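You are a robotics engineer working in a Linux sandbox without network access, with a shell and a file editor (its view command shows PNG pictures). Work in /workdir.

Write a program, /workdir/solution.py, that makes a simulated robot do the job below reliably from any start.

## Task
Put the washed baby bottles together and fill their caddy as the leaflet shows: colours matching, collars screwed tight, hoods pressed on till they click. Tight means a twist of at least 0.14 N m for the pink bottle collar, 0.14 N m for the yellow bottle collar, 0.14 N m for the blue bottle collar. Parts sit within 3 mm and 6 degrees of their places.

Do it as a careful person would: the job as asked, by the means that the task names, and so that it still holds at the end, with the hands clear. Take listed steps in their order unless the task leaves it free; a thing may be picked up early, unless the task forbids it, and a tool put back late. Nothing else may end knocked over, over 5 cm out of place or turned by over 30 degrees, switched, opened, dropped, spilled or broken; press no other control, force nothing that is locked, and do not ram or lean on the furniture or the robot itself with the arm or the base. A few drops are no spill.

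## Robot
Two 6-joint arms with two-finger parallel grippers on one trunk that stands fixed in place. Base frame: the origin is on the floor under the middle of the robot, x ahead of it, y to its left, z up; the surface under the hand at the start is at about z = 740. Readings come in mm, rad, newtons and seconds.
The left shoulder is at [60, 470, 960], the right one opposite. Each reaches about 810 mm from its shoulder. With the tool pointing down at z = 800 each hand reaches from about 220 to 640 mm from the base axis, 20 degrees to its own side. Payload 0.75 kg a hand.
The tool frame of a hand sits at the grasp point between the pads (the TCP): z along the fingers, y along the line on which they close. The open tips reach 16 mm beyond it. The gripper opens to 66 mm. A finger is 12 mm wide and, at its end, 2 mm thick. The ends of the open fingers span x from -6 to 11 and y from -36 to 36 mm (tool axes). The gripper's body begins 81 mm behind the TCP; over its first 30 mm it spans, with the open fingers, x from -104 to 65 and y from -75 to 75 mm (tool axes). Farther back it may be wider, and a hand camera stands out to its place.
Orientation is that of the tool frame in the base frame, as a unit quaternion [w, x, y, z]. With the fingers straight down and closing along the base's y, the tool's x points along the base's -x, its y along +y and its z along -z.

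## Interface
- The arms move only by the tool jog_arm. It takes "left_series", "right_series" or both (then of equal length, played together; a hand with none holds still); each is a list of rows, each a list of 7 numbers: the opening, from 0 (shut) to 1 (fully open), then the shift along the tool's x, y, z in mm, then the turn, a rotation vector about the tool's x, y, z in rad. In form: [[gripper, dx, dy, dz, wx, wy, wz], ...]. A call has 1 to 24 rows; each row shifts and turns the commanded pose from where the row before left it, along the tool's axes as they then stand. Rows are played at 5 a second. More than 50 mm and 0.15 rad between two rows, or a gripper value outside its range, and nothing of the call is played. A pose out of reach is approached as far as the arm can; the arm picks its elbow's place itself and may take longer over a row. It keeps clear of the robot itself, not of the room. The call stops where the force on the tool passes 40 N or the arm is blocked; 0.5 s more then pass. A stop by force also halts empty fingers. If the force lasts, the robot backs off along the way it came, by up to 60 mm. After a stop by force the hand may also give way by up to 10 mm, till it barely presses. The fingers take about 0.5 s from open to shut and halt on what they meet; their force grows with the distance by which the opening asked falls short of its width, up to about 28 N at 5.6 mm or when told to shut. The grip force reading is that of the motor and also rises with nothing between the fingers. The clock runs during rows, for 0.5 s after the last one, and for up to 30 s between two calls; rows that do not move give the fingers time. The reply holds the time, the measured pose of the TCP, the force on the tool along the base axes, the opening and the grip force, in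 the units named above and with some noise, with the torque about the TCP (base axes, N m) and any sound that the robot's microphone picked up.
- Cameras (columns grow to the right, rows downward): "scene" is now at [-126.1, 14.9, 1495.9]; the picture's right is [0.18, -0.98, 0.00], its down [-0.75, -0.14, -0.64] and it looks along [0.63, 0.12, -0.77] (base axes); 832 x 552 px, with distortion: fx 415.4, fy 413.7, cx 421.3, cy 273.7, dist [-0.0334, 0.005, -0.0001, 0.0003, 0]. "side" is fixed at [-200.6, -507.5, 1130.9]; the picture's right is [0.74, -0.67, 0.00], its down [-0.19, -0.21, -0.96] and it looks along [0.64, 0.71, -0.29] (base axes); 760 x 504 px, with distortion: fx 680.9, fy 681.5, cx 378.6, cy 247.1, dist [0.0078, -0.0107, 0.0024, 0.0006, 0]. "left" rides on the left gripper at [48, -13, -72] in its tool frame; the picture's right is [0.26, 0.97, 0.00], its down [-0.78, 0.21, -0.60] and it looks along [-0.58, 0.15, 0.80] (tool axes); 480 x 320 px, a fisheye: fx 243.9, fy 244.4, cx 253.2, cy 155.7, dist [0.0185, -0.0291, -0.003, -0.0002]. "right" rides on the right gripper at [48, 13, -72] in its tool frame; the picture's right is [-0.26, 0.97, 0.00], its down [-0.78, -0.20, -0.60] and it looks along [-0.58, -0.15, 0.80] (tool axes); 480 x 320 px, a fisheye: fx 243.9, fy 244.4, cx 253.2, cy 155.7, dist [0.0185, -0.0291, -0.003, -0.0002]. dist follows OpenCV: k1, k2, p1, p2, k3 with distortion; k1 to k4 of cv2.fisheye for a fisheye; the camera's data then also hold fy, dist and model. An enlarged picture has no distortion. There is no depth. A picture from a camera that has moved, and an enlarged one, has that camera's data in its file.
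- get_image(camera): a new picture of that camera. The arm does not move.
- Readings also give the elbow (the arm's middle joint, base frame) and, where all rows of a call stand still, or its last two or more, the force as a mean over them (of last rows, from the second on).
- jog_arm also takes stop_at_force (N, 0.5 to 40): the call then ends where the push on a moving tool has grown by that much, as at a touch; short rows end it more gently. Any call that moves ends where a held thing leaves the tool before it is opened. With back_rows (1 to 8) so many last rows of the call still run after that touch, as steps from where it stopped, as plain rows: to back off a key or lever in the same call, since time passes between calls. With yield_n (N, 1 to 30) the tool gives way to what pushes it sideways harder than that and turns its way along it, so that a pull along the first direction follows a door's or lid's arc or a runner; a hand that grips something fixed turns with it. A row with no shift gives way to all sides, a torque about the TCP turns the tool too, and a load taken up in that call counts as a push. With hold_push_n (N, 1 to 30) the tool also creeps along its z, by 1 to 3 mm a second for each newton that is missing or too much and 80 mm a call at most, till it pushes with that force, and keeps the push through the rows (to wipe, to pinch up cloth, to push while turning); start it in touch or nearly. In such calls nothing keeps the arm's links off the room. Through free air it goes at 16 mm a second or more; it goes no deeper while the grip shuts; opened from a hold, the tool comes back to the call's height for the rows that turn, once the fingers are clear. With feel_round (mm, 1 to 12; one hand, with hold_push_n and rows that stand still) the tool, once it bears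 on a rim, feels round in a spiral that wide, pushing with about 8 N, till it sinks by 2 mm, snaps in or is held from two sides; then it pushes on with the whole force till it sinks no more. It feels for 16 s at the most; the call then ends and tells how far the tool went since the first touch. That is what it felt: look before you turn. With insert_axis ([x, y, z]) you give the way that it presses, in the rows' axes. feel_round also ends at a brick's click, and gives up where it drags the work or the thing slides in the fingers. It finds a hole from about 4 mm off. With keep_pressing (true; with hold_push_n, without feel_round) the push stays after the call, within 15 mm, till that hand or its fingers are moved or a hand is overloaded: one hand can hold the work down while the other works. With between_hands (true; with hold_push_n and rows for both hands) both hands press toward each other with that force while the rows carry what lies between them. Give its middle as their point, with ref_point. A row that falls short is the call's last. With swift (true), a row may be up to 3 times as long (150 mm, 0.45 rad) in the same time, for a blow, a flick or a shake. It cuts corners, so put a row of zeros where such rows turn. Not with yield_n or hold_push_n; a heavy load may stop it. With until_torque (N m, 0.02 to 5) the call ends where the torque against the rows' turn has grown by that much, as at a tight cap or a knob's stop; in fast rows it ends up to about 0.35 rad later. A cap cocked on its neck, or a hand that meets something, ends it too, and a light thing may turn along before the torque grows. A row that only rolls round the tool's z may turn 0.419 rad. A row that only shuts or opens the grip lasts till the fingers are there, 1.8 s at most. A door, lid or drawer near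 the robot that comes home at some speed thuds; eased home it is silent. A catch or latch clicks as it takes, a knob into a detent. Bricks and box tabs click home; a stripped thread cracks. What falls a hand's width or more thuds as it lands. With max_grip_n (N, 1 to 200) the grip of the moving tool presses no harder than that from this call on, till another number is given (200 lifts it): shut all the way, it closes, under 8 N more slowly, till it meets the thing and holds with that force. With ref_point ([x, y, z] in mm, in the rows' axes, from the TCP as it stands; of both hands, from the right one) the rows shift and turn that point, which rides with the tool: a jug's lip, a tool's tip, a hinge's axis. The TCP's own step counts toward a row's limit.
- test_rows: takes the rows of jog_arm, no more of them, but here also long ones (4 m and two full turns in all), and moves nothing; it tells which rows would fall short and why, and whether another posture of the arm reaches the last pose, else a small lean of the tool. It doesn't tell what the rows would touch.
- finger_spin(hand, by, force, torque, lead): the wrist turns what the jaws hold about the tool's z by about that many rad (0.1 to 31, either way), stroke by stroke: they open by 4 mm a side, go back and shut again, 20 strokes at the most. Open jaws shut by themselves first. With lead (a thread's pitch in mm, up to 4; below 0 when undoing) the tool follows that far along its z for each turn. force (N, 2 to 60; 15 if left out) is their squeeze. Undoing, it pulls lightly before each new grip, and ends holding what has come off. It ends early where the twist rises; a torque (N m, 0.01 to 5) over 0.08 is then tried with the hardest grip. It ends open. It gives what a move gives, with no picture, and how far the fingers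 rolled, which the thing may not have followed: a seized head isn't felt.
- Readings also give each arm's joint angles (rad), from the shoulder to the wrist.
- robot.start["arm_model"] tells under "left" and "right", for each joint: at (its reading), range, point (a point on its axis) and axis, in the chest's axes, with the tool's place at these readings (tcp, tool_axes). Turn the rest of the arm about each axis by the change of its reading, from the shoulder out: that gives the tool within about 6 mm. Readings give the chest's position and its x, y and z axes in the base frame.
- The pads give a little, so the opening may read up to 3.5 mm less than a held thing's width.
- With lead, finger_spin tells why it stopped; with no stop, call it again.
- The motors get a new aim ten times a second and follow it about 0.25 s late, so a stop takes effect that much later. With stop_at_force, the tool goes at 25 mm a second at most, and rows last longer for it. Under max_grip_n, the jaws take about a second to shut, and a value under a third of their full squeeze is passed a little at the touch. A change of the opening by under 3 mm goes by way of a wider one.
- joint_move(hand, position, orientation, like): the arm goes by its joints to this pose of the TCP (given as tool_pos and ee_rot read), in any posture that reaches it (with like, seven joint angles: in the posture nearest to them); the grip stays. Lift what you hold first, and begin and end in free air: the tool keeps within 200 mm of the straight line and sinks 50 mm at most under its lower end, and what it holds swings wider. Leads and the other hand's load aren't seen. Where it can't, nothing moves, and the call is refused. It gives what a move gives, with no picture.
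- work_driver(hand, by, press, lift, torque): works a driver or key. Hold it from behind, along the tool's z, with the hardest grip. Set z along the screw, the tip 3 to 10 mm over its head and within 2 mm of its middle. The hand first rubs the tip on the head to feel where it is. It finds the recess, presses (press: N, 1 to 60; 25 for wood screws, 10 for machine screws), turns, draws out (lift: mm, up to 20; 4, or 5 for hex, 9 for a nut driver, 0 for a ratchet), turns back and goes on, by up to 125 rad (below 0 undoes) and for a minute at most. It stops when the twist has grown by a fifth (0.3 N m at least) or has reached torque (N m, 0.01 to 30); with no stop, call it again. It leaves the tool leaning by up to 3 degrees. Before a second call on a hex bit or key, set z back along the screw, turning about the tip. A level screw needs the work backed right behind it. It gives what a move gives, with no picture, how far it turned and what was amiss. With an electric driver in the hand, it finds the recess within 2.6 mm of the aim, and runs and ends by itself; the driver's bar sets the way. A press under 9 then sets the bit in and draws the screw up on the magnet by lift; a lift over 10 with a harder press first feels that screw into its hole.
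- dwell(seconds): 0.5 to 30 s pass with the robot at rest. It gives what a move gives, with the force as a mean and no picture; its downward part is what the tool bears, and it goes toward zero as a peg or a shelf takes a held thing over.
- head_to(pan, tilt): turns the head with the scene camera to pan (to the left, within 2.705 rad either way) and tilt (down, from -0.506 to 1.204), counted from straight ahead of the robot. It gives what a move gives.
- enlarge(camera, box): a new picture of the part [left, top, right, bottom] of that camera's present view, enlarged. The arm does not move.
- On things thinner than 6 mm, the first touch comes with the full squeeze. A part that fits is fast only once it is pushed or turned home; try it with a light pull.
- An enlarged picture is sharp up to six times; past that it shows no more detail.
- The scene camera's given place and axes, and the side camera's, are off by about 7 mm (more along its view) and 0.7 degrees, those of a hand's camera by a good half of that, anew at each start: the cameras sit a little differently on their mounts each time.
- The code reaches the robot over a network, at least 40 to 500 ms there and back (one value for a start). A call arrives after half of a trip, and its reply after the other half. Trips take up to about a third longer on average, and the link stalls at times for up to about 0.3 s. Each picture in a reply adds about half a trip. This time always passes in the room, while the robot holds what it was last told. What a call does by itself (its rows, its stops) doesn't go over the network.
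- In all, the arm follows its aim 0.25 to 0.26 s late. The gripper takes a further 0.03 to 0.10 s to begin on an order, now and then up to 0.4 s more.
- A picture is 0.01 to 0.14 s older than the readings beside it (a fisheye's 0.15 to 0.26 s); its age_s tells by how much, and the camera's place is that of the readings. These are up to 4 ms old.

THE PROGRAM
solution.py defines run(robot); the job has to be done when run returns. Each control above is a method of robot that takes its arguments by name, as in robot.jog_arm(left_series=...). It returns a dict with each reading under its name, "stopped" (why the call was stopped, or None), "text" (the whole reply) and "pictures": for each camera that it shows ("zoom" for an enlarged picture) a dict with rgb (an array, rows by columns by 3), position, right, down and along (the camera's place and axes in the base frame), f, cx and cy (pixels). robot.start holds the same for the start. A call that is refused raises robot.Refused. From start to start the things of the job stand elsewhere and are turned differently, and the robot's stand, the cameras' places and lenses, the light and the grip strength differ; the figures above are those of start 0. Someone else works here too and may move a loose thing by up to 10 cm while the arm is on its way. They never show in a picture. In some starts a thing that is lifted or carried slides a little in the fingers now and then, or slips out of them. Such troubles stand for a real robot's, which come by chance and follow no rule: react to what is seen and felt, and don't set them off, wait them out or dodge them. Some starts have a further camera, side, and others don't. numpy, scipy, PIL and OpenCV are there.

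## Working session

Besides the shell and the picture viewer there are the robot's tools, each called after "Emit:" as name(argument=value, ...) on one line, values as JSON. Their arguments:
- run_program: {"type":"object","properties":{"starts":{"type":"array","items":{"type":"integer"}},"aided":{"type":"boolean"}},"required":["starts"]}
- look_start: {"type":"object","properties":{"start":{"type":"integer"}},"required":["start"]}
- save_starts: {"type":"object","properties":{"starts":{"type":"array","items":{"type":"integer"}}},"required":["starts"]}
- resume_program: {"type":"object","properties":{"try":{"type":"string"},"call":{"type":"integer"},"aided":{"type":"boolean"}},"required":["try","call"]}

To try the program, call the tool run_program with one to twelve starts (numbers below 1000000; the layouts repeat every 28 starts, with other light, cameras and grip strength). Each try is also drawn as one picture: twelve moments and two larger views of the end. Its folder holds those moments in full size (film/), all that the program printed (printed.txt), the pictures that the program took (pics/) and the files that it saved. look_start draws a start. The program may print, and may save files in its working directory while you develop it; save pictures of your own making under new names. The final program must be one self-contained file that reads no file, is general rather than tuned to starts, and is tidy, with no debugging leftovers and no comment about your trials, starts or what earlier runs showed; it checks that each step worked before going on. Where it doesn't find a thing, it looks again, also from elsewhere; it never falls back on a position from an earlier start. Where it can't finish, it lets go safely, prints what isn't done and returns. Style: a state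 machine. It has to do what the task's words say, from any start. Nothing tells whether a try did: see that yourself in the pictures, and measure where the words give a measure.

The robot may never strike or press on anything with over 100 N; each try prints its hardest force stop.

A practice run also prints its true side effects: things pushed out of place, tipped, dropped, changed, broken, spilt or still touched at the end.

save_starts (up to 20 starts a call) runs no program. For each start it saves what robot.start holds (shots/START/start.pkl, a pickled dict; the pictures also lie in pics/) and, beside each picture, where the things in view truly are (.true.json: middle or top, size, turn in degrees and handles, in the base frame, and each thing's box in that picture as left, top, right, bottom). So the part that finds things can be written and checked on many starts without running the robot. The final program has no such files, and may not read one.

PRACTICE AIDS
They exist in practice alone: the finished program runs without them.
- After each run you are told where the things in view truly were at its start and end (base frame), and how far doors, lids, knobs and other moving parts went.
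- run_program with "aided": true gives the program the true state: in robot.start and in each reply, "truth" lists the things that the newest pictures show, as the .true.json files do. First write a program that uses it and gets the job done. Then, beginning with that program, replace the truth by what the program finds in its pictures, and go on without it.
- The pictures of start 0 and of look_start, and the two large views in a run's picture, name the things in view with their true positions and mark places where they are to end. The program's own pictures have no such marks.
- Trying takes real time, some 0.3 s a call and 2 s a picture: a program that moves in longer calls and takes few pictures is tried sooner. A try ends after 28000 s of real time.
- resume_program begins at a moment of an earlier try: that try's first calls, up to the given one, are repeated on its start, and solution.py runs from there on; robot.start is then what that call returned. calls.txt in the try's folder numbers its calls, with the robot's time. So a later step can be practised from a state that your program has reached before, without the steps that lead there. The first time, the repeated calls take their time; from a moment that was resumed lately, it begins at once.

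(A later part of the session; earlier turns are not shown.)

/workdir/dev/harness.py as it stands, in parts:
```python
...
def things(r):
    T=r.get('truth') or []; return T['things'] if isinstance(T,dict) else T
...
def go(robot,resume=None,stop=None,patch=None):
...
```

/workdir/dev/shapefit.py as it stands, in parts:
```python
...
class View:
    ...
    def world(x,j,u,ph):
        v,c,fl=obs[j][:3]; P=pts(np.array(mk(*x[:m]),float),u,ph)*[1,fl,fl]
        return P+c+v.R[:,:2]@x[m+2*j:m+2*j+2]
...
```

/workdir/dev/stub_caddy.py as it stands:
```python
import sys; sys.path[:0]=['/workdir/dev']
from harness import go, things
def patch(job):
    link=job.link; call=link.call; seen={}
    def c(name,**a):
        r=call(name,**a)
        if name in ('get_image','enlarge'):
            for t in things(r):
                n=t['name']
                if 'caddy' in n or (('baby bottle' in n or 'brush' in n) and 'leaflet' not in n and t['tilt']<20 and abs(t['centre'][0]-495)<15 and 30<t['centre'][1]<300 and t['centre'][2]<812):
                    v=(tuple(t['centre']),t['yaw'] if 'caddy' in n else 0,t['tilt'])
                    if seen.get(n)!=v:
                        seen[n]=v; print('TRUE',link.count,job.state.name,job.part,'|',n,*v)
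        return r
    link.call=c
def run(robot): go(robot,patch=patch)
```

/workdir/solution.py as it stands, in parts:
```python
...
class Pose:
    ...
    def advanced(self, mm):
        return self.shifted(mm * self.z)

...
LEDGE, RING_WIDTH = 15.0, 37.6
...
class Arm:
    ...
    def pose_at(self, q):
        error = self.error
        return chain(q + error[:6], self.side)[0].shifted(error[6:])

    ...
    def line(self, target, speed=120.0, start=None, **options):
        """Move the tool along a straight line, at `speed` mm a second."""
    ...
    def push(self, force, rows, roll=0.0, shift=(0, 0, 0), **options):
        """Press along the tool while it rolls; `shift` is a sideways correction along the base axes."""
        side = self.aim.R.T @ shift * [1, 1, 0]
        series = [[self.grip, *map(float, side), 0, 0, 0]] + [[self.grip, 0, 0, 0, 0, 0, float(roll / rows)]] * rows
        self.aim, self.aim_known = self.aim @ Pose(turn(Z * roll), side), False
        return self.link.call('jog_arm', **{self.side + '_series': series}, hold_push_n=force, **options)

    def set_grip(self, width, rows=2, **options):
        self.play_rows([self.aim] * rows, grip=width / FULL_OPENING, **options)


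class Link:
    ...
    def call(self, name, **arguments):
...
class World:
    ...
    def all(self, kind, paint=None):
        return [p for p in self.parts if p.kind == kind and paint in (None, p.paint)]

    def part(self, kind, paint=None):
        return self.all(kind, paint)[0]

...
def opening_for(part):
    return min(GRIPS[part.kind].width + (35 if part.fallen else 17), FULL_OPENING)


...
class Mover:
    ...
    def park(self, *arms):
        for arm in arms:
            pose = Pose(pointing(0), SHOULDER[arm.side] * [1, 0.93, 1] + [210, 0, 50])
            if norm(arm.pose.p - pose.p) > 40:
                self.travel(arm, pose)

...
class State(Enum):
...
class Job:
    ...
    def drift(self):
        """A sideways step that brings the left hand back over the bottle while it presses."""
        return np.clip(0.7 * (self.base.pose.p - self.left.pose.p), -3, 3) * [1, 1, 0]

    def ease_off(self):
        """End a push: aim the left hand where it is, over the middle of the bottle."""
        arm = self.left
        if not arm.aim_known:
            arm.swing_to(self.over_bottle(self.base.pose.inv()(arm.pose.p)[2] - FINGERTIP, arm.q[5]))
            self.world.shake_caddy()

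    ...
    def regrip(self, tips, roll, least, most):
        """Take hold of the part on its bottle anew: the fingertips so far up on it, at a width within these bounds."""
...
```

Emit:
run_program(starts=[117,121,870013,98765,112,122], aided=true)

```text
start 117: the program ran to its end; ended at 1204 s after 629 calls; force stops 0; side effects: none; picture: runs/024_start117/film.png
truly, at the start (base frame, mm): pink baby bottle middle [488.0, 462.0, 800.0], turned 94.0 degrees; bottle teat middle [361.0, 286.0, 760.0], turned 92.0 degrees; yellow baby bottle middle [573.0, 468.0, 800.0], turned 164.0 degrees; bottle teat middle [409.0, 209.0, 760.0], turned 86.0 degrees; blue baby bottle middle [403.0, 457.0, 800.0], turned -126.0 degrees; bottle teat middle [347.0, 90.0, 760.0], turned 102.0 degrees; teat brush middle [577.0, 406.0, 805.0], turned 94.0 degrees; pink bottle collar middle [545.0, -71.0, 751.0], turned 90.0 degrees; pink bottle hood middle [460.0, -123.0, 762.0], turned 113.0 degrees; yellow bottle collar middle [297.0, 15.0, 751.0], turned 85.0 degrees; yellow bottle hood middle [450.0, -22.0, 762.0], turned 84.0 degrees; blue bottle collar middle [379.0, 5.0, 751.0], turned 83.0 degrees; blue bottle hood middle [294.0, -127.0, 762.0], turned 61.0 degrees; bottle drying board middle [490.0, 442.0, 765.0], turned -86.0 degrees; baby bottle caddy middle [495.0, 175.0, 760.0], turned -90.0 degrees; baby bottle leaflet middle [734.0, 132.0, 873.0], turned -91.0 degrees
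truly, at the end (base frame, mm): pink baby bottle middle [495.0, 279.0, 801.0], turned 26.0 degrees; bottle teat middle [495.0, 195.0, 870.0], turned 34.0 degrees; yellow baby bottle middle [494.0, 195.0, 801.0], turned -104.0 degrees; bottle teat middle [494.0, 110.0, 870.0], turned 50.0 degrees; blue baby bottle middle [494.0, 110.0, 801.0], turned -137.0 degrees; bottle teat middle [495.0, 279.0, 870.0], turned 92.0 degrees; teat brush middle [495.0, 49.0, 806.0], turned 118.0 degrees; pink bottle collar middle [495.0, 279.0, 854.0], turned -161.0 degrees; pink bottle hood middle [495.0, 279.0, 880.0], turned 164.0 degrees; yellow bottle collar middle [494.0, 195.0, 854.0], turned 151.0 degrees; yellow bottle hood middle [494.0, 195.0, 880.0], turned 123.0 degrees; blue bottle collar middle [494.0, 110.0, 854.0], turned 155.0 degrees; blue bottle hood middle [494.0, 110.0, 880.0], turned 92.0 degrees; juicer lid middle [350.0, -355.0, 782.0], turned 90.0 degrees; juicer motor middle [470.0, -525.0, 802.0], turned -90.0 degrees; bottle drying board middle [488.0, 443.0, 765.0], turned -86.0 degrees

start 121: the program ran to its end; ended at 1161 s after 638 calls; force stops 0; side effects: none; picture: runs/024_start121/film.png
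truly, at the start (base frame, mm): pink baby bottle middle [387.0, 474.0, 800.0], turned 96.0 degrees; bottle teat middle [378.0, 295.0, 760.0], turned 112.0 degrees; yellow baby bottle middle [471.0, 483.0, 800.0], turned 166.0 degrees; bottle teat middle [322.0, 170.0, 760.0], turned 84.0 degrees; blue baby bottle middle [302.0, 465.0, 800.0], turned -124.0 degrees; bottle teat middle [409.0, 73.0, 760.0], turned 81.0 degrees; teat brush middle [478.0, 421.0, 805.0], turned 96.0 degrees; pink bottle collar middle [511.0, -16.0, 751.0], turned 83.0 degrees; pink bottle hood middle [454.0, -174.0, 762.0], turned 110.0 degrees; yellow bottle collar middle [288.0, -49.0, 751.0], turned 75.0 degrees; yellow bottle hood middle [591.0, -173.0, 762.0], turned 111.0 degrees; blue bottle collar middle [319.0, 52.0, 751.0], turned 90.0 degrees; blue bottle hood middle [481.0, -89.0, 762.0], turned 74.0 degrees; bottle drying board middle [389.0, 454.0, 765.0], turned -84.0 degrees; baby bottle caddy middle [495.0, 175.0, 760.0], turned -90.0 degrees; juicer lid middle [350.0, -355.0, 782.0], turned 90.0 degrees
truly, at the end (base frame, mm): pink baby bottle middle [494.0, 280.0, 801.0], turned 10.0 degrees; bottle teat middle [494.0, 195.0, 870.0], turned 96.0 degrees; yellow baby bottle middle [494.0, 195.0, 801.0], turned -81.0 degrees; bottle teat middle [493.0, 279.0, 870.0], turned 57.0 degrees; blue baby bottle middle [494.0, 110.0, 801.0], turned -133.0 degrees; bottle teat middle [495.0, 111.0, 870.0], turned 24.0 degrees; teat brush middle [496.0, 49.0, 806.0], turned 128.0 degrees; pink bottle collar middle [494.0, 280.0, 854.0], turned 144.0 degrees; pink bottle hood middle [494.0, 280.0, 880.0], turned 162.0 degrees; yellow bottle collar middle [494.0, 195.0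, 854.0], turned 172.0 degrees; yellow bottle hood middle [494.0, 195.0, 880.0], turned 158.0 degrees; blue bottle collar middle [494.0, 110.0, 854.0], turned 161.0 degrees; blue bottle hood middle [494.0, 110.0, 880.0], turned 102.0 degrees; juicer lid middle [350.0, -355.0, 782.0], turned 90.0 degrees; bottle drying board middle [389.0, 454.0, 765.0], turned -84.0 degrees; juicer motor middle [470.0, -525.0, 802.0], turned -90.0 degrees

start 870013: the program ran to its end; ended at 1402 s after 714 calls; force stops 0; side effects: none; picture: runs/024_start870013/film.png
truly, at the start (base frame, mm): pink baby bottle middle [470.0, 450.0, 800.0], turned 79.0 degrees; bottle teat middle [336.0, 258.0, 760.0], turned 77.0 degrees; yellow baby bottle middle [554.0, 434.0, 800.0], turned 149.0 degrees; bottle teat middle [410.0, 276.0, 760.0], turned 87.0 degrees; blue baby bottle middle [387.0, 465.0, 800.0], turned -141.0 degrees; bottle teat middle [327.0, 168.0, 760.0], turned 81.0 degrees; teat brush middle [542.0, 373.0, 805.0], turned 79.0 degrees; pink bottle collar middle [587.0, -26.0, 751.0], turned 100.0 degrees; pink bottle hood middle [480.0, -177.0, 762.0], turned 82.0 degrees; yellow bottle collar middle [350.0, -7.0, 751.0], turned 95.0 degrees; yellow bottle hood middle [613.0, -167.0, 762.0], turned 70.0 degrees; blue bottle collar middle [511.0, -33.0, 751.0], turned 98.0 degrees; blue bottle hood middle [392.0, -154.0, 762.0], turned 69.0 degrees; bottle drying board middle [467.0, 430.0, 765.0], turned -101.0 degrees; baby bottle caddy middle [495.0, 175.0, 760.0], turned -90.0 degrees; juicer lid middle [350.0, -355.0, 782.0], turned 90.0 degrees
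truly, at the end (base frame, mm): pink baby bottle middle [496.0, 278.0, 801.0], turned 39.0 degrees; bottle teat middle [497.0, 193.0, 870.0], turned 42.0 degrees; yellow baby bottle middle [497.0, 194.0, 801.0], turned -17.0 degrees; bottle teat middle [497.0, 109.0, 870.0], turned 23.0 degrees; blue baby bottle middle [497.0, 109.0, 801.0], turned -131.0 degrees; bottle teat middle [496.0, 277.0, 870.0], turned 74.0 degrees; teat brush middle [497.0, 49.0, 806.0], turned 125.0 degrees; pink bottle collar middle [496.0, 278.0, 854.0], turned -157.0 degrees; pink bottle hood middle [496.0, 278.0, 880.0], turned 136.0 degrees; yellow bottle collar middle [497.0, 194.0, 854.0], turned 171.0 degrees; yellow bottle hood middle [497.0, 194.0, 880.0], turned 119.0 degrees; blue bottle collar middle [497.0, 109.0, 854.0], turned 164.0 degrees; blue bottle hood middle [497.0, 109.0, 880.0], turned 107.0 degrees; juicer lid middle [350.0, -355.0, 782.0], turned 90.0 degrees; juicer motor middle [470.0, -525.0, 802.0], turned -90.0 degrees; bottle drying board middle [467.0, 430.0, 765.0], turned -100.0 degrees

start 98765: the program ran to its end; ended at 1097 s after 612 calls; force stops 0; side effects: none; picture: runs/024_start98765/film.png
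truly, at the start (base frame, mm): pink baby bottle middle [387.0, 474.0, 800.0], turned 96.0 degrees; bottle teat middle [378.0, 295.0, 760.0], turned 112.0 degrees; yellow baby bottle middle [471.0, 483.0, 800.0], turned 166.0 degrees; bottle teat middle [322.0, 170.0, 760.0], turned 84.0 degrees; blue baby bottle middle [302.0, 465.0, 800.0], turned -124.0 degrees; bottle teat middle [409.0, 73.0, 760.0], turned 81.0 degrees; teat brush middle [478.0, 421.0, 805.0], turned 96.0 degrees; pink bottle collar middle [511.0, -16.0, 751.0], turned 83.0 degrees; pink bottle hood middle [454.0, -174.0, 762.0], turned 110.0 degrees; yellow bottle collar middle [288.0, -49.0, 751.0], turned 75.0 degrees; yellow bottle hood middle [591.0, -173.0, 762.0], turned 111.0 degrees; blue bottle collar middle [319.0, 52.0, 751.0], turned 90.0 degrees; blue bottle hood middle [481.0, -89.0, 762.0], turned 74.0 degrees; bottle drying board middle [389.0, 454.0, 765.0], turned -84.0 degrees; baby bottle caddy middle [495.0, 175.0, 760.0], turned -90.0 degrees
truly, at the end (base frame, mm): pink baby bottle middle [495.0, 279.0, 801.0], turned 32.0 degrees; bottle teat middle [495.0, 195.0, 870.0], turned 86.0 degrees; yellow baby bottle middle [495.0, 195.0, 801.0], turned -76.0 degrees; bottle teat middle [494.0, 279.0, 870.0], turned 82.0 degrees; blue baby bottle middle [495.0, 109.0, 801.0], turned -142.0 degrees; bottle teat middle [495.0, 109.0, 870.0], turned 15.0 degrees; teat brush middle [495.0, 50.0, 806.0], turned 119.0 degrees; pink bottle collar middle [495.0, 279.0, 854.0], turned 176.0 degrees; pink bottle hood middle [495.0, 279.0, 880.0], turned 161.0 degrees; yellow bottle collar middle [495.0, 195.0, 854.0], turned 178.0 degrees; yellow bottle hood middle [495.0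, 195.0, 880.0], turned 156.0 degrees; blue bottle collar middle [495.0, 109.0, 854.0], turned 162.0 degrees; blue bottle hood middle [495.0, 109.0, 880.0], turned 103.0 degrees; juicer lid middle [350.0, -355.0, 782.0], turned 90.0 degrees; bottle drying board middle [389.0, 453.0, 765.0], turned -84.0 degrees; juicer motor middle [470.0, -525.0, 802.0], turned -90.0 degrees

start 112: the program ran to its end; ended at 1266 s after 722 calls; force stops 0; side effects: none; picture: runs/024_start112/film.png
truly, at the start (base frame, mm): pink baby bottle middle [389.0, 485.0, 800.0], turned 87.0 degrees; bottle teat middle [336.0, 269.0, 760.0], turned 117.0 degrees; yellow baby bottle middle [474.0, 481.0, 800.0], turned 157.0 degrees; bottle teat middle [412.0, 178.0, 760.0], turned 99.0 degrees; blue baby bottle middle [304.0, 489.0, 800.0], turned -133.0 degrees; bottle teat middle [368.0, 57.0, 760.0], turned 98.0 degrees; teat brush middle [471.0, 419.0, 805.0], turned 87.0 degrees; pink bottle collar middle [586.0, -64.0, 751.0], turned 81.0 degrees; pink bottle hood middle [454.0, -150.0, 762.0], turned 73.0 degrees; yellow bottle collar middle [285.0, -25.0, 751.0], turned 72.0 degrees; yellow bottle hood middle [583.0, -138.0, 762.0], turned 94.0 degrees; blue bottle collar middle [448.0, -22.0, 751.0], turned 79.0 degrees; blue bottle hood middle [341.0, -157.0, 762.0], turned 74.0 degrees; baby bottle caddy middle [495.0, 175.0, 760.0], turned -90.0 degrees; bottle drying board middle [388.0, 465.0, 765.0], turned -93.0 degrees; juicer lid middle [350.0, -355.0, 782.0], turned 90.0 degrees
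truly, at the end (base frame, mm): pink baby bottle middle [497.0, 278.0, 801.0], turned 34.0 degrees; bottle teat middle [497.0, 278.0, 870.0], turned 87.0 degrees; yellow baby bottle middle [496.0, 194.0, 801.0], turned -14.0 degrees; bottle teat middle [495.0, 194.0, 870.0], turned 77.0 degrees; blue baby bottle middle [497.0, 109.0, 801.0], turned -114.0 degrees; bottle teat middle [497.0, 109.0, 870.0], turned 80.0 degrees; teat brush middle [496.0, 49.0, 806.0], turned 109.0 degrees; pink bottle collar middle [497.0, 278.0, 854.0], turned 154.0 degrees; pink bottle hood middle [497.0, 278.0, 880.0], turned 108.0 degrees; yellow bottle collar middle [496.0, 194.0, 854.0], turned 164.0 degrees; yellow bottle hood middle [496.0, 194.0, 880.0], turned 138.0 degrees; blue bottle collar middle [497.0, 109.0, 854.0], turned 176.0 degrees; blue bottle hood middle [497.0, 109.0, 880.0], turned 112.0 degrees; juicer lid middle [350.0, -355.0, 782.0], turned 90.0 degrees; bottle drying board middle [388.0, 465.0, 765.0], turned -93.0 degrees; juicer motor middle [470.0, -525.0, 802.0], turned -90.0 degrees

start 122: the program ran to its end; ended at 1157 s after 658 calls; force stops 0; side effects: none; picture: runs/024_start122/film.png
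truly, at the start (base frame, mm): pink baby bottle middle [507.0, 484.0, 800.0], turned 121.0 degrees; bottle teat middle [304.0, 210.0, 760.0], turned 97.0 degrees; yellow baby bottle middle [580.0, 527.0, 800.0], turned -169.0 degrees; bottle teat middle [403.0, 237.0, 760.0], turned 97.0 degrees; blue baby bottle middle [433.0, 440.0, 800.0], turned -99.0 degrees; bottle teat middle [413.0, 60.0, 760.0], turned 92.0 degrees; teat brush middle [611.0, 474.0, 805.0], turned 121.0 degrees; pink bottle collar middle [597.0, -15.0, 751.0], turned 102.0 degrees; pink bottle hood middle [477.0, -181.0, 762.0], turned 93.0 degrees; yellow bottle collar middle [309.0, -31.0, 751.0], turned 127.0 degrees; yellow bottle hood middle [571.0, -136.0, 762.0], turned 88.0 degrees; blue bottle collar middle [437.0, -62.0, 751.0], turned 74.0 degrees; blue bottle hood middle [286.0, -132.0, 762.0], turned 110.0 degrees; bottle drying board middle [517.0, 466.0, 765.0], turned -59.0 degrees; baby bottle caddy middle [495.0, 175.0, 760.0], turned -90.0 degrees; juicer lid middle [350.0, -355.0, 782.0], turned 90.0 degrees
truly, at the end (base frame, mm): pink baby bottle middle [495.0, 279.0, 801.0], turned 14.0 degrees; bottle teat middle [495.0, 280.0, 870.0], turned 98.0 degrees; yellow baby bottle middle [494.0, 195.0, 801.0], turned -106.0 degrees; bottle teat middle [495.0, 195.0, 870.0], turned 70.0 degrees; blue baby bottle middle [494.0, 110.0, 801.0], turned -170.0 degrees; bottle teat middle [494.0, 111.0, 870.0], turned 17.0 degrees; teat brush middle [495.0, 49.0, 806.0], turned 126.0 degrees; pink bottle collar middle [495.0, 279.0, 854.0], turned -140.0 degrees; pink bottle hood middle [495.0, 279.0, 880.0], turned 146.0 degrees; yellow bottle collar middle [494.0,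 195.0, 854.0], turned -169.0 degrees; yellow bottle hood middle [494.0, 195.0, 880.0], turned 133.0 degrees; blue bottle collar middle [494.0, 110.0, 854.0], turned 149.0 degrees; blue bottle hood middle [494.0, 110.0, 880.0], turned 138.0 degrees; juicer lid middle [350.0, -355.0, 782.0], turned 90.0 degrees; juicer motor middle [470.0, -525.0, 802.0], turned -90.0 degrees; juicer auger middle [400.0, -655.0, 773.0], turned 107.0 degrees
```

```bash
cd /workdir && cp tmp/solution_021.py solution.py; for d in runs/024_*; do echo "== $d"; grep -E '^TRUE.*caddy \(' $d/log.txt | sed 's/baby bottle //' | cut -c1-120; echo "  last:"; for n in 'pink baby' 'yellow baby' 'blue baby' 'teat brush'; do grep -E "^TRUE.*\| $n" $d/log.txt | tail -1 | cut -d'|' -f2; done; grep -E '^[A-Z_]+:|Traceback|^The |^Not|^All' $d/log.txt; done
```

```text
== runs/024_start112
TRUE 16 PREPARE pink bottle | caddy (495.0, 175.0, 760.0) -90.0 0
TRUE 411 SCREW blue collar | caddy (496.0, 175.0, 760.0) -90.0 0
TRUE 489 SCREW pink collar | caddy (497.0, 174.0, 760.0) -90.0 0
  last:
 pink baby bottle (497.0, 278.0, 801.0) 0 0
 yellow baby bottle (496.0, 194.0, 801.0) 0 0
 blue baby bottle (497.0, 109.0, 801.0) 0 0
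 teat brush (496.0, 49.0, 806.0) 0 0
PLACE: the yellow collar has shifted
PICK: the pink hood is not where it was
All is done.
== runs/024_start117
TRUE 14 PREPARE pink bottle | caddy (495.0, 175.0, 760.0) -90.0 0
  last:
 pink baby bottle (495.0, 279.0, 801.0) 0 0
 yellow baby bottle (494.0, 195.0, 801.0) 0 0
 blue baby bottle (494.0, 110.0, 801.0) 0 0
 teat brush (495.0, 49.0, 806.0) 0 0
All is done.
== runs/024_start121
TRUE 16 PREPARE pink bottle | caddy (495.0, 175.0, 760.0) -90.0 0
  last:
 pink baby bottle (494.0, 280.0, 801.0) 0 0
 yellow baby bottle (494.0, 195.0, 801.0) 0 0
 blue baby bottle (494.0, 110.0, 801.0) 0 0
 teat brush (496.0, 49.0, 806.0) 0 0
All is done.
== runs/024_start122
TRUE 14 PREPARE pink bottle | caddy (495.0, 175.0, 760.0) -90.0 0
  last:
 pink baby bottle (495.0, 279.0, 801.0) 0 0
 yellow baby bottle (494.0, 195.0, 801.0) 0 0
 blue baby bottle (494.0, 110.0, 801.0) 0 0
 teat brush (495.0, 49.0, 806.0) 0 0
All is done.
== runs/024_start870013
TRUE 14 PREPARE pink bottle | caddy (495.0, 175.0, 760.0) -90.0 0
TRUE 107 CHECK blue bottle | caddy (496.0, 175.0, 760.0) -90.0 0
TRUE 362 SCREW yellow collar | caddy (496.0, 174.0, 760.0) -90.0 0
TRUE 502 SCREW pink collar | caddy (497.0, 174.0, 760.0) -90.0 0
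  last:
 pink baby bottle (496.0, 278.0, 801.0) 0 0
 yellow baby bottle (497.0, 194.0, 801.0) 0 0
 blue baby bottle (497.0, 109.0, 801.0) 0 0
 teat brush (497.0, 49.0, 806.0) 0 0
All is done.
== runs/024_start98765
TRUE 16 PREPARE pink bottle | caddy (495.0, 175.0, 760.0) -90.0 0
TRUE 411 SCREW pink collar | caddy (496.0, 175.0, 760.0) -90.0 0
TRUE 428 CHECK pink collar | caddy (495.0, 175.0, 760.0) -90.0 0
  last:
 pink baby bottle (495.0, 279.0, 801.0) 0 0
 yellow baby bottle (495.0, 195.0, 801.0) 0 0
 blue baby bottle (495.0, 109.0, 801.0) 0 0
 teat brush (495.0, 50.0, 806.0) 0 0
All is done.
```

```bash
cd /workdir; grep -n -E "== (PLACE|SCREW|TIGHTEN|RELEASE|CHECK).*collar|yaws|turned|CHECKPOINT.*(TIGHTEN|CHOOSE)" runs/024_start122/log.txt | sed -E 's/truth caddy.*yaws/yaws/' | cut -c1-170 | sed -n 1,95p
```

```text
51:CHECKPOINT 24 CHOOSE
159:CHECKPOINT 79 CHOOSE
265:CHECKPOINT 133 CHOOSE
379:CHECKPOINT 191 CHOOSE
433:CHECKPOINT 216 CHOOSE
492:CHECKPOINT 244 CHOOSE
541:CHECKPOINT 266 CHOOSE
568:     == PLACE yellow collar
586:     == SCREW yellow collar
589:     turned 12.18 0.09 [  1.   -1.  116.2]
596:  yaws', [-49.0, 6.0])
601:     turned 7.89 0.05 [ -0.1  -1.  129.8]
608:  yaws', [-68.0, 57.0])
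613:     turned 2.48 0.09 [  0.5  -0.6 129.6]
614:     == TIGHTEN yellow collar
615:CHECKPOINT 306 TIGHTEN
617:     turned bear [  4.5  -3.3 127.9]
619:     turned twist 1.12 -0.04 [ -0.4  -1.7 126.2] stopped in row 17 (left hand): the torque grew by the amount asked; the commanded pose is now the measured one
620:     == RELEASE yellow collar
625:     == CHECK yellow collar
629:  yaws', [-106.0, -169.0])
632:CHECKPOINT 312 CHOOSE
634:  yaws', [-106.0, -169.0])
636:  yaws', [-106.0, -169.0])
638:  yaws', [-106.0, -169.0])
682:CHECKPOINT 338 CHOOSE
710:     == PLACE blue collar
727:     == SCREW blue collar
730:     turned 12.18 0.06 [  2.3  -0.8 117.3]
737:  yaws', [-129.0, -56.0])
742:     turned 7.89 0.02 [  1.5  -1.1 129.5]
748:  yaws', [-160.0, -1.0])
753:     turned 2.49 0.01 [  1.   -1.3 128.5]
754:     == TIGHTEN blue collar
755:CHECKPOINT 378 TIGHTEN
757:     turned bear [  4.4  -3.5 127.6]
759:     turned twist 1.0 -0.03 [  0.3  -1.2 126.7] stopped in row 14 (left hand): the torque grew by the amount asked; the commanded pose is now the measured one
760:     == RELEASE blue collar
765:     == CHECK blue collar
769:  yaws', [-169.0, 149.0])
772:CHECKPOINT 384 CHOOSE
774:  yaws', [-169.0, 149.0])
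776:  yaws', [-169.0, 149.0])
778:  yaws', [-169.0, 149.0])
826:CHECKPOINT 412 CHOOSE
859:     == PLACE pink collar
872:     == SCREW pink collar
875:     turned 12.18 0.04 [  0.3  -0.2 116.5]
881:  yaws', [34.0, -5.0])
887:     turned 7.89 0.02 [  0.1  -0.2 128.6]
894:  yaws', [32.0, 46.0])
899:     turned 2.49 0.04 [  0.6   0.2 128.2]
900:     == TIGHTEN pink collar
901:CHECKPOINT 454 TIGHTEN
903:     turned bear [  6.3  -2.5 126.9]
905:     turned twist 0.71 -0.1 [  2.1  -3.5 125.2] stopped in row 11 (left hand): the torque grew by the amount asked; the commanded pose is now the measured one
906:     == RELEASE pink collar
911:     == CHECK pink collar
914:  yaws', [14.0, -140.0])
917:CHECKPOINT 460 CHOOSE
919:  yaws', [14.0, -140.0])
921:  yaws', [14.0, -140.0])
923:  yaws', [14.0, -140.0])
971:CHECKPOINT 488 CHOOSE
1033:CHECKPOINT 517 CHOOSE
1089:CHECKPOINT 545 CHOOSE
1147:CHECKPOINT 571 CHOOSE
1201:CHECKPOINT 599 CHOOSE
1253:CHECKPOINT 622 CHOOSE
1316:CHECKPOINT 652 CHOOSE
```

```bash
cd /workdir && cat > dev/stub_twist.py <<'EOF'
"""Practice only: after all collars are on, twist each one again in small steps and log torque against true angles."""
import sys; sys.path[:0]=['/workdir/dev']
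from harness import *
def probe(job,part):
    arm,link=job.left,job.link
    job.part=part; job.mover.park(job.right)
    job.regrip(LEDGE+2,-1.0,RING_WIDTH-4,RING_WIDTH+2)
    def row(k):
        M=[]
        for _ in range(3):
            link.call('dwell',seconds=1.0); M.append(-arm.moment@arm.reading.z)
        T=things(link.call('get_image',camera='left'))
        y={u['name'].split()[-1]:u['yaw'] for u in T if part.paint in u['name']}
        print('PROBE',part.paint,k,'q5 %.3f M %.3f Fz %.1f'%(arm.q[5],np.mean(M),arm.force[2]),y.get('bottle'),y.get('collar'),flush=True)
        return np.mean(M)
    row(-2)
    arm.push(28,6,0.0,job.drift()); row(-1)
    for k in range(14):
        arm.push(28,3,0.035,job.drift())
        if row(k)>0.42: break
    job.ease_off(); arm.set_grip(opening_for(part),rows=4); arm.line(arm.pose_at(arm.goal).advanced(-62),70)
def stop(job):
    collars=job.world.all('collar')
    if job.state is State.CHOOSE and all(c.done for c in collars):
        for c in collars:
            try: probe(job,c)
            except Trouble as t: print('PROBE failed',c,t); break
        return True
def run(robot): go(robot,stop=stop)
EOF
cp dev/stub_twist.py solution.py; python3 -c "
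import sys; sys.path.insert(0,'.'); import solution; print('ok')"
```

```text
ok
```

Emit:
run_program(starts=[122,117,105,110], aided=true)

```text
start 122: the program ran to its end; ended at 1191 s after 757 calls; force stops 0; side effects: none; picture: runs/025_start122/film.png
truly, at the start (base frame, mm): pink baby bottle middle [507.0, 484.0, 800.0], turned 121.0 degrees; bottle teat middle [304.0, 210.0, 760.0], turned 97.0 degrees; yellow baby bottle middle [580.0, 527.0, 800.0], turned -169.0 degrees; bottle teat middle [403.0, 237.0, 760.0], turned 97.0 degrees; blue baby bottle middle [433.0, 440.0, 800.0], turned -99.0 degrees; bottle teat middle [413.0, 60.0, 760.0], turned 92.0 degrees; teat brush middle [611.0, 474.0, 805.0], turned 121.0 degrees; pink bottle collar middle [597.0, -15.0, 751.0], turned 102.0 degrees; pink bottle hood middle [477.0, -181.0, 762.0], turned 93.0 degrees; yellow bottle collar middle [309.0, -31.0, 751.0], turned 127.0 degrees; yellow bottle hood middle [571.0, -136.0, 762.0], turned 88.0 degrees; blue bottle collar middle [437.0, -62.0, 751.0], turned 74.0 degrees; blue bottle hood middle [286.0, -132.0, 762.0], turned 110.0 degrees; bottle drying board middle [517.0, 466.0, 765.0], turned -59.0 degrees; baby bottle caddy middle [495.0, 175.0, 760.0], turned -90.0 degrees; juicer lid middle [350.0, -355.0, 782.0], turned 90.0 degrees
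truly, at the end (base frame, mm): pink baby bottle middle [497.0, 279.0, 801.0], turned -11.0 degrees; bottle teat middle [497.0, 278.0, 870.0], turned 72.0 degrees; yellow baby bottle middle [496.0, 193.0, 801.0], turned -104.0 degrees; bottle teat middle [497.0, 194.0, 870.0], turned 42.0 degrees; blue baby bottle middle [496.0, 108.0, 801.0], turned 158.0 degrees; bottle teat middle [497.0, 108.0, 870.0], turned -16.0 degrees; teat brush middle [611.0, 474.0, 805.0], turned 121.0 degrees; pink bottle collar middle [497.0, 279.0, 854.0], turned -169.0 degrees; pink bottle hood middle [477.0, -181.0, 762.0], turned 93.0 degrees; yellow bottle collar middle [496.0, 193.0, 854.0], turned -166.0 degrees; yellow bottle hood middle [571.0, -136.0, 762.0], turned 88.0 degrees; blue bottle collar middle [496.0, 108.0, 854.0], turned 112.0 degrees; blue bottle hood middle [286.0, -132.0, 762.0], turned 110.0 degrees; baby bottle caddy middle [498.0, 173.0, 760.0], turned -90.0 degrees; juicer lid middle [350.0, -355.0, 782.0], turned 90.0 degrees; baby bottle leaflet middle [787.0, 62.0, 873.0], turned -81.0 degrees

start 117: the program ran to its end; ended at 1213 s after 709 calls; force stops 0; side effects: none; picture: runs/025_start117/film.png
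truly, at the start (base frame, mm): pink baby bottle middle [488.0, 462.0, 800.0], turned 94.0 degrees; bottle teat middle [361.0, 286.0, 760.0], turned 92.0 degrees; yellow baby bottle middle [573.0, 468.0, 800.0], turned 164.0 degrees; bottle teat middle [409.0, 209.0, 760.0], turned 86.0 degrees; blue baby bottle middle [403.0, 457.0, 800.0], turned -126.0 degrees; bottle teat middle [347.0, 90.0, 760.0], turned 102.0 degrees; teat brush middle [577.0, 406.0, 805.0], turned 94.0 degrees; pink bottle collar middle [545.0, -71.0, 751.0], turned 90.0 degrees; pink bottle hood middle [460.0, -123.0, 762.0], turned 113.0 degrees; yellow bottle collar middle [297.0, 15.0, 751.0], turned 85.0 degrees; yellow bottle hood middle [450.0, -22.0, 762.0], turned 84.0 degrees; blue bottle collar middle [379.0, 5.0, 751.0], turned 83.0 degrees; blue bottle hood middle [294.0, -127.0, 762.0], turned 61.0 degrees; bottle drying board middle [490.0, 442.0, 765.0], turned -86.0 degrees; baby bottle caddy middle [495.0, 175.0, 760.0], turned -90.0 degrees; baby bottle leaflet middle [734.0, 132.0, 873.0], turned -91.0 degrees
truly, at the end (base frame, mm): pink baby bottle middle [497.0, 278.0, 801.0], turned -87.0 degrees; bottle teat middle [496.0, 194.0, 870.0], turned 28.0 degrees; yellow baby bottle middle [496.0, 194.0, 801.0], turned -113.0 degrees; bottle teat middle [493.0, 109.0, 870.0], turned 10.0 degrees; blue baby bottle middle [494.0, 109.0, 801.0], turned -170.0 degrees; bottle teat middle [498.0, 278.0, 870.0], turned -13.0 degrees; teat brush middle [577.0, 406.0, 805.0], turned 94.0 degrees; pink bottle collar middle [497.0, 278.0, 854.0], turned 87.0 degrees; pink bottle hood middle [460.0, -123.0, 762.0], turned 113.0 degrees; yellow bottle collar middle [496.0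, 194.0, 854.0], turned 147.0 degrees; yellow bottle hood middle [450.0, -22.0, 762.0], turned 84.0 degrees; blue bottle collar middle [494.0, 109.0, 854.0], turned 115.0 degrees; blue bottle hood middle [294.0, -127.0, 762.0], turned 61.0 degrees; baby bottle caddy middle [496.0, 173.0, 760.0], turned -91.0 degrees; baby bottle leaflet middle [734.0, 132.0, 873.0], turned -91.0 degrees; juicer lid middle [350.0, -355.0, 782.0], turned 90.0 degrees

start 105: the program ran to its end; ended at 1214 s after 727 calls; force stops 0; side effects: none; picture: runs/025_start105/film.png
truly, at the start (base frame, mm): pink baby bottle middle [525.0, 508.0, 800.0], turned 64.0 degrees; bottle teat middle [292.0, 212.0, 760.0], turned 71.0 degrees; yellow baby bottle middle [602.0, 471.0, 800.0], turned 134.0 degrees; bottle teat middle [402.0, 221.0, 760.0], turned 85.0 degrees; blue baby bottle middle [449.0, 545.0, 800.0], turned -156.0 degrees; bottle teat middle [387.0, 130.0, 760.0], turned 79.0 degrees; teat brush middle [575.0, 415.0, 805.0], turned 64.0 degrees; pink bottle collar middle [618.0, 65.0, 751.0], turned 96.0 degrees; pink bottle hood middle [434.0, -100.0, 762.0], turned 100.0 degrees; yellow bottle collar middle [306.0, -37.0, 751.0], turned 71.0 degrees; yellow bottle hood middle [618.0, -68.0, 762.0], turned 77.0 degrees; blue bottle collar middle [386.0, 42.0, 751.0], turned 82.0 degrees; blue bottle hood middle [348.0, -160.0, 762.0], turned 113.0 degrees; bottle drying board middle [517.0, 490.0, 765.0], turned -116.0 degrees; baby bottle caddy middle [495.0, 175.0, 760.0], turned -90.0 degrees; juicer lid middle [350.0, -355.0, 782.0], turned 90.0 degrees
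truly, at the end (base frame, mm): pink baby bottle middle [497.0, 279.0, 801.0], turned 20.0 degrees; bottle teat middle [498.0, 109.0, 870.0], turned 43.0 degrees; yellow baby bottle middle [497.0, 194.0, 801.0], turned -15.0 degrees; bottle teat middle [496.0, 193.0, 870.0], turned 71.0 degrees; blue baby bottle middle [497.0, 109.0, 801.0], turned -98.0 degrees; bottle teat middle [498.0, 279.0, 870.0], turned 27.0 degrees; teat brush middle [575.0, 415.0, 805.0], turned 64.0 degrees; pink bottle collar middle [497.0, 279.0, 854.0], turned 121.0 degrees; pink bottle hood middle [434.0, -100.0, 762.0], turned 100.0 degrees; yellow bottle collar middle [497.0, 194.0, 854.0], turned 155.0 degrees; yellow bottle hood middle [618.0, -68.0, 762.0], turned 77.0 degrees; blue bottle collar middle [497.0, 109.0, 854.0], turned 150.0 degrees; blue bottle hood middle [348.0, -160.0, 762.0], turned 113.0 degrees; baby bottle caddy middle [498.0, 173.0, 760.0], turned -90.0 degrees; juicer lid middle [350.0, -355.0, 782.0], turned 90.0 degrees; juicer motor middle [470.0, -525.0, 802.0], turned -90.0 degrees

start 110: the program ran to its end; ended at 1291 s after 704 calls; force stops 0; side effects: none; picture: runs/025_start110/film.png
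truly, at the start (base frame, mm): pink baby bottle middle [393.0, 496.0, 800.0], turned 107.0 degrees; bottle teat middle [280.0, 202.0, 760.0], turned 108.0 degrees; yellow baby bottle middle [474.0, 521.0, 800.0], turned 177.0 degrees; bottle teat middle [404.0, 174.0, 760.0], turned 72.0 degrees; blue baby bottle middle [312.0, 471.0, 800.0], turned -113.0 degrees; bottle teat middle [362.0, 57.0, 760.0], turned 80.0 degrees; teat brush middle [493.0, 462.0, 805.0], turned 107.0 degrees; pink bottle collar middle [520.0, -58.0, 751.0], turned 72.0 degrees; pink bottle hood middle [438.0, -121.0, 762.0], turned 108.0 degrees; yellow bottle collar middle [291.0, 50.0, 751.0], turned 84.0 degrees; yellow bottle hood middle [553.0, -134.0, 762.0], turned 64.0 degrees; blue bottle collar middle [391.0, -8.0, 751.0], turned 77.0 degrees; blue bottle hood middle [450.0, -205.0, 762.0], turned 94.0 degrees; bottle drying board middle [399.0, 477.0, 765.0], turned -73.0 degrees; baby bottle caddy middle [495.0, 175.0, 760.0], turned -90.0 degrees; baby bottle leaflet middle [739.0, 227.0, 873.0], turned -85.0 degrees
truly, at the end (base frame, mm): pink baby bottle middle [497.0, 279.0, 801.0], turned -41.0 degrees; bottle teat middle [496.0, 279.0, 870.0], turned 39.0 degrees; yellow baby bottle middle [497.0, 195.0, 801.0], turned -93.0 degrees; bottle teat middle [496.0, 109.0, 870.0], turned -73.0 degrees; blue baby bottle middle [496.0, 109.0, 801.0], turned -162.0 degrees; bottle teat middle [498.0, 195.0, 870.0], turned 59.0 degrees; teat brush middle [493.0, 462.0, 805.0], turned 107.0 degrees; pink bottle collar middle [497.0, 279.0, 854.0], turned 79.0 degrees; pink bottle hood middle [438.0, -121.0, 762.0], turned 108.0 degrees; yellow bottle collar middle [497.0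, 195.0, 854.0], turned 165.0 degrees; yellow bottle hood middle [553.0, -134.0, 762.0], turned 64.0 degrees; blue bottle collar middle [496.0, 109.0, 854.0], turned 129.0 degrees; blue bottle hood middle [450.0, -205.0, 762.0], turned 94.0 degrees; baby bottle caddy middle [498.0, 173.0, 760.0], turned -90.0 degrees; juicer lid middle [350.0, -355.0, 782.0], turned 90.0 degrees; baby bottle leaflet middle [739.0, 227.0, 873.0], turned -85.0 degrees
```

```bash
cd /workdir && cp tmp/solution_021.py solution.py; for d in runs/025_*; do echo "== $d"; grep -E '^[A-Z_]+:|Traceback|PROBE failed' $d/log.txt; python3 - $d/log.txt <<'EOF'
import sys,re,collections
R=collections.defaultdict(list)
for l in open(sys.argv[1]):
    w=l.split()
    if w[:1]==['PROBE'] and w[1]!='failed': R[w[1]].append((int(w[2]),float(w[4]),float(w[6]),w[9],w[10]))
for c,rows in R.items():
    out=[];r0=None
    for k,q,M,b,k2 in rows:
        if 'None' in (b,k2): out.append(f'{M:.2f}:?'); continue
        rel=float(b)-float(k2)
        if r0 is None: r0,b0=rel,float(b)
        out.append(f'{M:.2f}:{(rel-r0+180)%360-180:.0f}/{(b0-float(b)+180)%360-180:.0f}')
    print(c,' '.join(out))
EOF
done
```

```text
== runs/025_start105
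PICK: the teat is not where it was
pink 0.01:0/0 -0.06:-1/1 -0.04:-1/3 0.02:0/4 0.04:-1/7 -0.01:0/8 0.05:0/10 0.03:0/13 -0.03:0/15 -0.04:0/17 0.03:0/19 0.03:0/21 0.02:0/23 0.06:0/25 -0.02:0/27 -0.02:0/29
yellow -0.00:0/0 -0.00:1/-1 0.01:0/1 0.04:0/3 0.06:0/5 0.05:0/7 0.03:0/9 -0.01:0/11 0.02:0/13 -0.00:0/15 -0.01:0/17 -0.00:0/19 0.00:0/21 -0.00:0/23 0.03:0/25 0.05:0/27
blue 0.00:0/0 -0.03:0/0 -0.00:-1/2 -0.01:0/3 0.03:0/5 0.01:0/7 0.01:0/9 0.01:1/11 -0.05:1/13 -0.04:0/15 -0.02:0/17 0.01:0/19 0.00:0/21 0.01:0/23 0.01:1/25 -0.00:1/27
== runs/025_start110
pink 0.01:0/0 -0.02:-1/-1 0.03:-1/0 0.05:-1/2 0.04:0/3 0.09:0/5 0.03:0/7 0.04:0/9 0.06:0/11 0.08:0/13 0.09:-1/15 0.05:0/16 0.09:0/18 0.07:0/20 0.05:0/22 0.09:-1/24
yellow 0.03:0/0 0.05:0/1 0.05:0/3 0.04:0/5 0.05:-1/8 0.06:-1/10 0.10:0/11 0.10:-1/14 0.07:-1/16 0.05:-1/18 0.05:0/19 0.10:-1/22 0.04:-1/24 0.05:0/26 0.11:-1/28 0.04:0/30
blue 0.01:0/0 0.05:0/1 0.07:0/3 0.01:0/5 0.06:0/7 0.06:0/9 0.01:0/11 0.03:0/13 0.02:0/15 0.01:0/17 0.07:0/19 0.07:0/21 0.01:0/23 0.00:0/26 0.02:0/28 0.01:0/30
== runs/025_start117
pink -0.01:0/0 -0.07:0/0 -0.01:0/2 0.06:0/4 0.01:0/6 0.03:0/8 0.02:-1/10 0.06:0/12 0.05:-1/14 0.04:0/16 0.03:0/18 0.05:0/20 0.04:0/22 0.04:0/24 0.02:0/26 0.04:0/28
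yellow -0.00:0/0 -0.03:0/-1 0.04:1/0 0.08:0/3 0.07:1/4 0.04:0/7 -0.01:0/9 0.06:1/10 0.05:0/13 -0.02:1/14 -0.02:0/17 0.04:0/19 0.04:0/21 0.06:0/23 0.06:0/25 0.05:1/26
blue 0.03:0/0 -0.03:0/0 0.01:1/1 0.01:1/3 0.03:1/5 0.02:0/7 0.01:0/9 0.04:1/10 0.05:0/13 0.03:1/14 0.03:0/17 0.02:1/18 0.03:1/20 0.04:1/22 0.01:1/23 0.03:0/26
== runs/025_start122
pink 0.01:0/0 0.02:0/-1 0.09:-1/1 0.13:-1/3 0.07:-1/5 0.12:-1/7 0.13:-1/9 0.06:-1/11 0.06:-1/13 0.14:-1/15 0.13:-1/17 0.05:-1/19 0.06:-1/21 0.14:-1/23 0.14:-1/25 0.08:-1/27
yellow 0.00:0/0 0.11:1/1 0.10:1/3 0.14:0/6 0.10:0/8 0.05:0/10 0.09:1/11 0.09:0/14 0.10:1/15 0.15:0/18 0.12:1/19 0.04:1/21 0.08:1/23 0.08:1/25 0.07:2/27 0.05:2/29
blue -0.01:0/0 -0.07:0/0 0.03:0/2 0.03:0/4 0.06:0/5 0.04:0/8 0.01:1/9 0.04:0/11 0.07:0/13 0.08:0/15 0.06:0/17 0.07:0/19 0.07:0/21 0.04:0/23 0.04:0/25 0.02:0/27
```

```bash
cd /workdir; grep -h PROBE runs/025_start122/log.txt | sed -n 1,8p; grep -h PROBE runs/025_start105/log.txt | sed -n 1,6p; n=$(grep -n 'PROBE pink -2' runs/025_start105/log.txt | cut -d: -f1); sed -n "$((n-6)),$((n+16))p" runs/025_start105/log.txt | cut -c1-220; echo; grep -n -B4 'turned twist' runs/025_start105/log.txt | cut -c1-220; grep CHECKPOINT runs/025_start1{05,22,17,10}/log.txt | awk -F: '{a[$1]=$0} END{for(k in a) print a[k]}'
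```

```text
PROBE pink -2 q5 -1.002 M 0.015 Fz 3.2 15.0 -143.0
PROBE pink -1 q5 -1.001 M 0.018 Fz 31.1 16.0 -142.0
PROBE pink 0 q5 -0.969 M 0.093 Fz 29.2 14.0 -143.0
PROBE pink 1 q5 -0.944 M 0.130 Fz 30.3 12.0 -145.0
PROBE pink 2 q5 -0.906 M 0.070 Fz 27.4 10.0 -147.0
PROBE pink 3 q5 -0.875 M 0.125 Fz 29.1 8.0 -149.0
PROBE pink 4 q5 -0.838 M 0.129 Fz 32.7 6.0 -151.0
PROBE pink 5 q5 -0.802 M 0.056 Fz 29.1 4.0 -153.0
PROBE pink -2 q5 -1.005 M 0.008 Fz 5.4 49.0 150.0
PROBE pink -1 q5 -1.002 M -0.062 Fz 29.9 48.0 150.0
PROBE pink 0 q5 -0.971 M -0.036 Fz 29.1 46.0 148.0
PROBE pink 1 q5 -0.942 M 0.016 Fz 27.1 45.0 146.0
PROBE pink 2 q5 -0.906 M 0.037 Fz 31.4 42.0 144.0
PROBE pink 3 q5 -0.869 M -0.009 Fz 30.0 41.0 142.0
   #466 t859 jog_a l n8  p[489.6 282.8 890.4] w64.5 g0.1 F[ 2.8 -0.6  3.4] Mz0.02  
  look467 0.5s pcup0.5 ycup0.8 pbot0.7 ybot0.9 pcol0.9 ycol1.0 otea1.0 gbru0.9
  truth caddy [494.0, 280.0, 854.0] tilt 0 vs 1 err [-5.   2.4 -1.2] rel [ 0.5  0.6 -1. ] m0.85  ('yaws', [49.0, 150.0])
   #468 t862 jog_a l n5  p[490.2 281.4 877.8] w64.5 g0.1 F[2.2 0.6 3.8] Mz0.01  
   #469 t864 jog_a l n4 {'max_grip_n': 200} p[490.7 281.3 876.9] w36.3 g25.8 F[ 2.8 -0.2  6.6] Mz-0.01  
     regrip 94.7 [-0.2 -0.  93.7] width 36.3 [ 1.3 -1.1 -0.2]
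PROBE pink -2 q5 -1.005 M 0.008 Fz 5.4 49.0 150.0
   #474 t871 jog_a l n7 {'hold_push_n': 28} p[495.9 280.8 875.6] w36.3 g26.1 F[-2.1  1.2 34.4] Mz-0.01  
PROBE pink -1 q5 -1.002 M -0.062 Fz 29.9 48.0 150.0
   #479 t878 jog_a l n4 {'hold_push_n': 28} p[494.1 281.4 874.8] w36.3 g26.0 F[-2.9  0.3 31.4] Mz0.11  
PROBE pink 0 q5 -0.971 M -0.036 Fz 29.1 46.0 148.0
   #484 t884 jog_a l n4 {'hold_push_n': 28} p[492.8 281.6 874.7] w36.3 g26.5 F[-4.4  2.6 28.7] Mz0.15  
PROBE pink 1 q5 -0.942 M 0.016 Fz 27.1 45.0 146.0
   #489 t891 jog_a l n4 {'hold_push_n': 28} p[492.4 281.7 874.6] w36.3 g25.6 F[ 6.2 -2.  34. ] Mz0.2  
PROBE pink 2 q5 -0.906 M 0.037 Fz 31.4 42.0 144.0
   #494 t897 jog_a l n4 {'hold_push_n': 28} p[491.9 282.  874.9] w36.3 g25.7 F[ 7.2 -1.6 31.8] Mz0.14  
PROBE pink 3 q5 -0.869 M -0.009 Fz 30.0 41.0 142.0
   #499 t904 jog_a l n4 {'hold_push_n': 28} p[491.2 281.9 874.5] w36.3 g26.5 F[ 7.3 -2.3 32.2] Mz0.21  
PROBE pink 4 q5 -0.836 M 0.051 Fz 30.9 39.0 140.0
   #504 t911 jog_a l n4 {'hold_push_n': 28} p[490.6 281.7 874.7] w36.3 g25.6 F[ 8.5 -3.3 32.2] Mz0.15  
PROBE pink 5 q5 -0.795 M 0.029 Fz 33.0 36.0 137.0
   #509 t917 jog_a l n4 {'hold_push_n': 28} p[490.4 281.6 874.6] w36.3 g25.9 F[ 4.1 -1.5 32.8] Mz0.1  
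PROBE pink 6 q5 -0.756 M -0.030 Fz 31.0 34.0 135.0

720-CHECKPOINT 362 TIGHTEN
721-   #363 t643 jog_a l n6 {'hold_push_n': 23} p[493.9 281.3 874.8] w36.3 g26.0 F[-0.9 -0.3 26.3] Mz0.03  
722-     turned bear [  4.3  -1.3 126.4]
723-   #364 t648 jog_a l n24 {'hold_push_n': 23, 'until_torque': 0.21000000000000002} p[489.7 278.7 874.8] w36.3 g25.7 F[ 2.8 -0.7  5.4] Mz-0.14 stopped in row 15 (left hand): the torque grew by the amount asked; the com
724:     turned twist 1.12 -0.14 [  0.1  -3.9 126.4] stopped in row 15 (left hand): the torque grew by the amount asked; the commanded pose is now the measured one
--
806-CHECKPOINT 405 TIGHTEN
807-   #406 t736 jog_a l n6 {'hold_push_n': 23} p[492.4 195.3 875.3] w36.6 g25.8 F[-4.8  3.8 26.3] Mz0.06  
808-     turned bear [  2.4  -1.  126.7]
809-   #407 t740 jog_a l n24 {'hold_push_n': 23, 'until_torque': 0.21000000000000002} p[490.8 195.  876. ] w36.6 g25.7 F[-3.8  2.2  2.7] Mz-0.11 stopped in row 10 (left hand): the torque grew by the amount asked; the com
810:     turned twist 0.49 -0.1 [  0.7  -1.3 127.5] stopped in row 10 (left hand): the torque grew by the amount asked; the commanded pose is now the measured one
--
902-     regrip 94.7 [-0.2  0.2 95.3] width 35.6 [ 0.7 -1.3  0.4]
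903-   #458 t844 jog_a l n6 {'hold_push_n': 23} p[494.5 106.3 877.2] w35.6 g25.6 F[ 4.1 -4.4 23.8] Mz-0.06  
904-     turned bear [  4.8  -6.3 128.6]
905-   #459 t847 jog_a l n24 {'hold_push_n': 23, 'until_torque': 0.21000000000000002} p[489.8 109.5 876.7] w35.6 g25.4 F[-2.1  2.7  1.9] Mz-0.03 stopped in row 11 (left hand): the torque grew by the amount asked; the com
906:     turned twist -1.86 -0.01 [  0.1  -3.1 128.1] stopped in row 11 (left hand): the torque grew by the amount asked; the commanded pose is now the measured one
runs/025_start110/log.txt:CHECKPOINT 439 CHOOSE
runs/025_start117/log.txt:CHECKPOINT 445 CHOOSE
runs/025_start105/log.txt:CHECKPOINT 463 CHOOSE
runs/025_start122/log.txt:CHECKPOINT 492 CHOOSE
```

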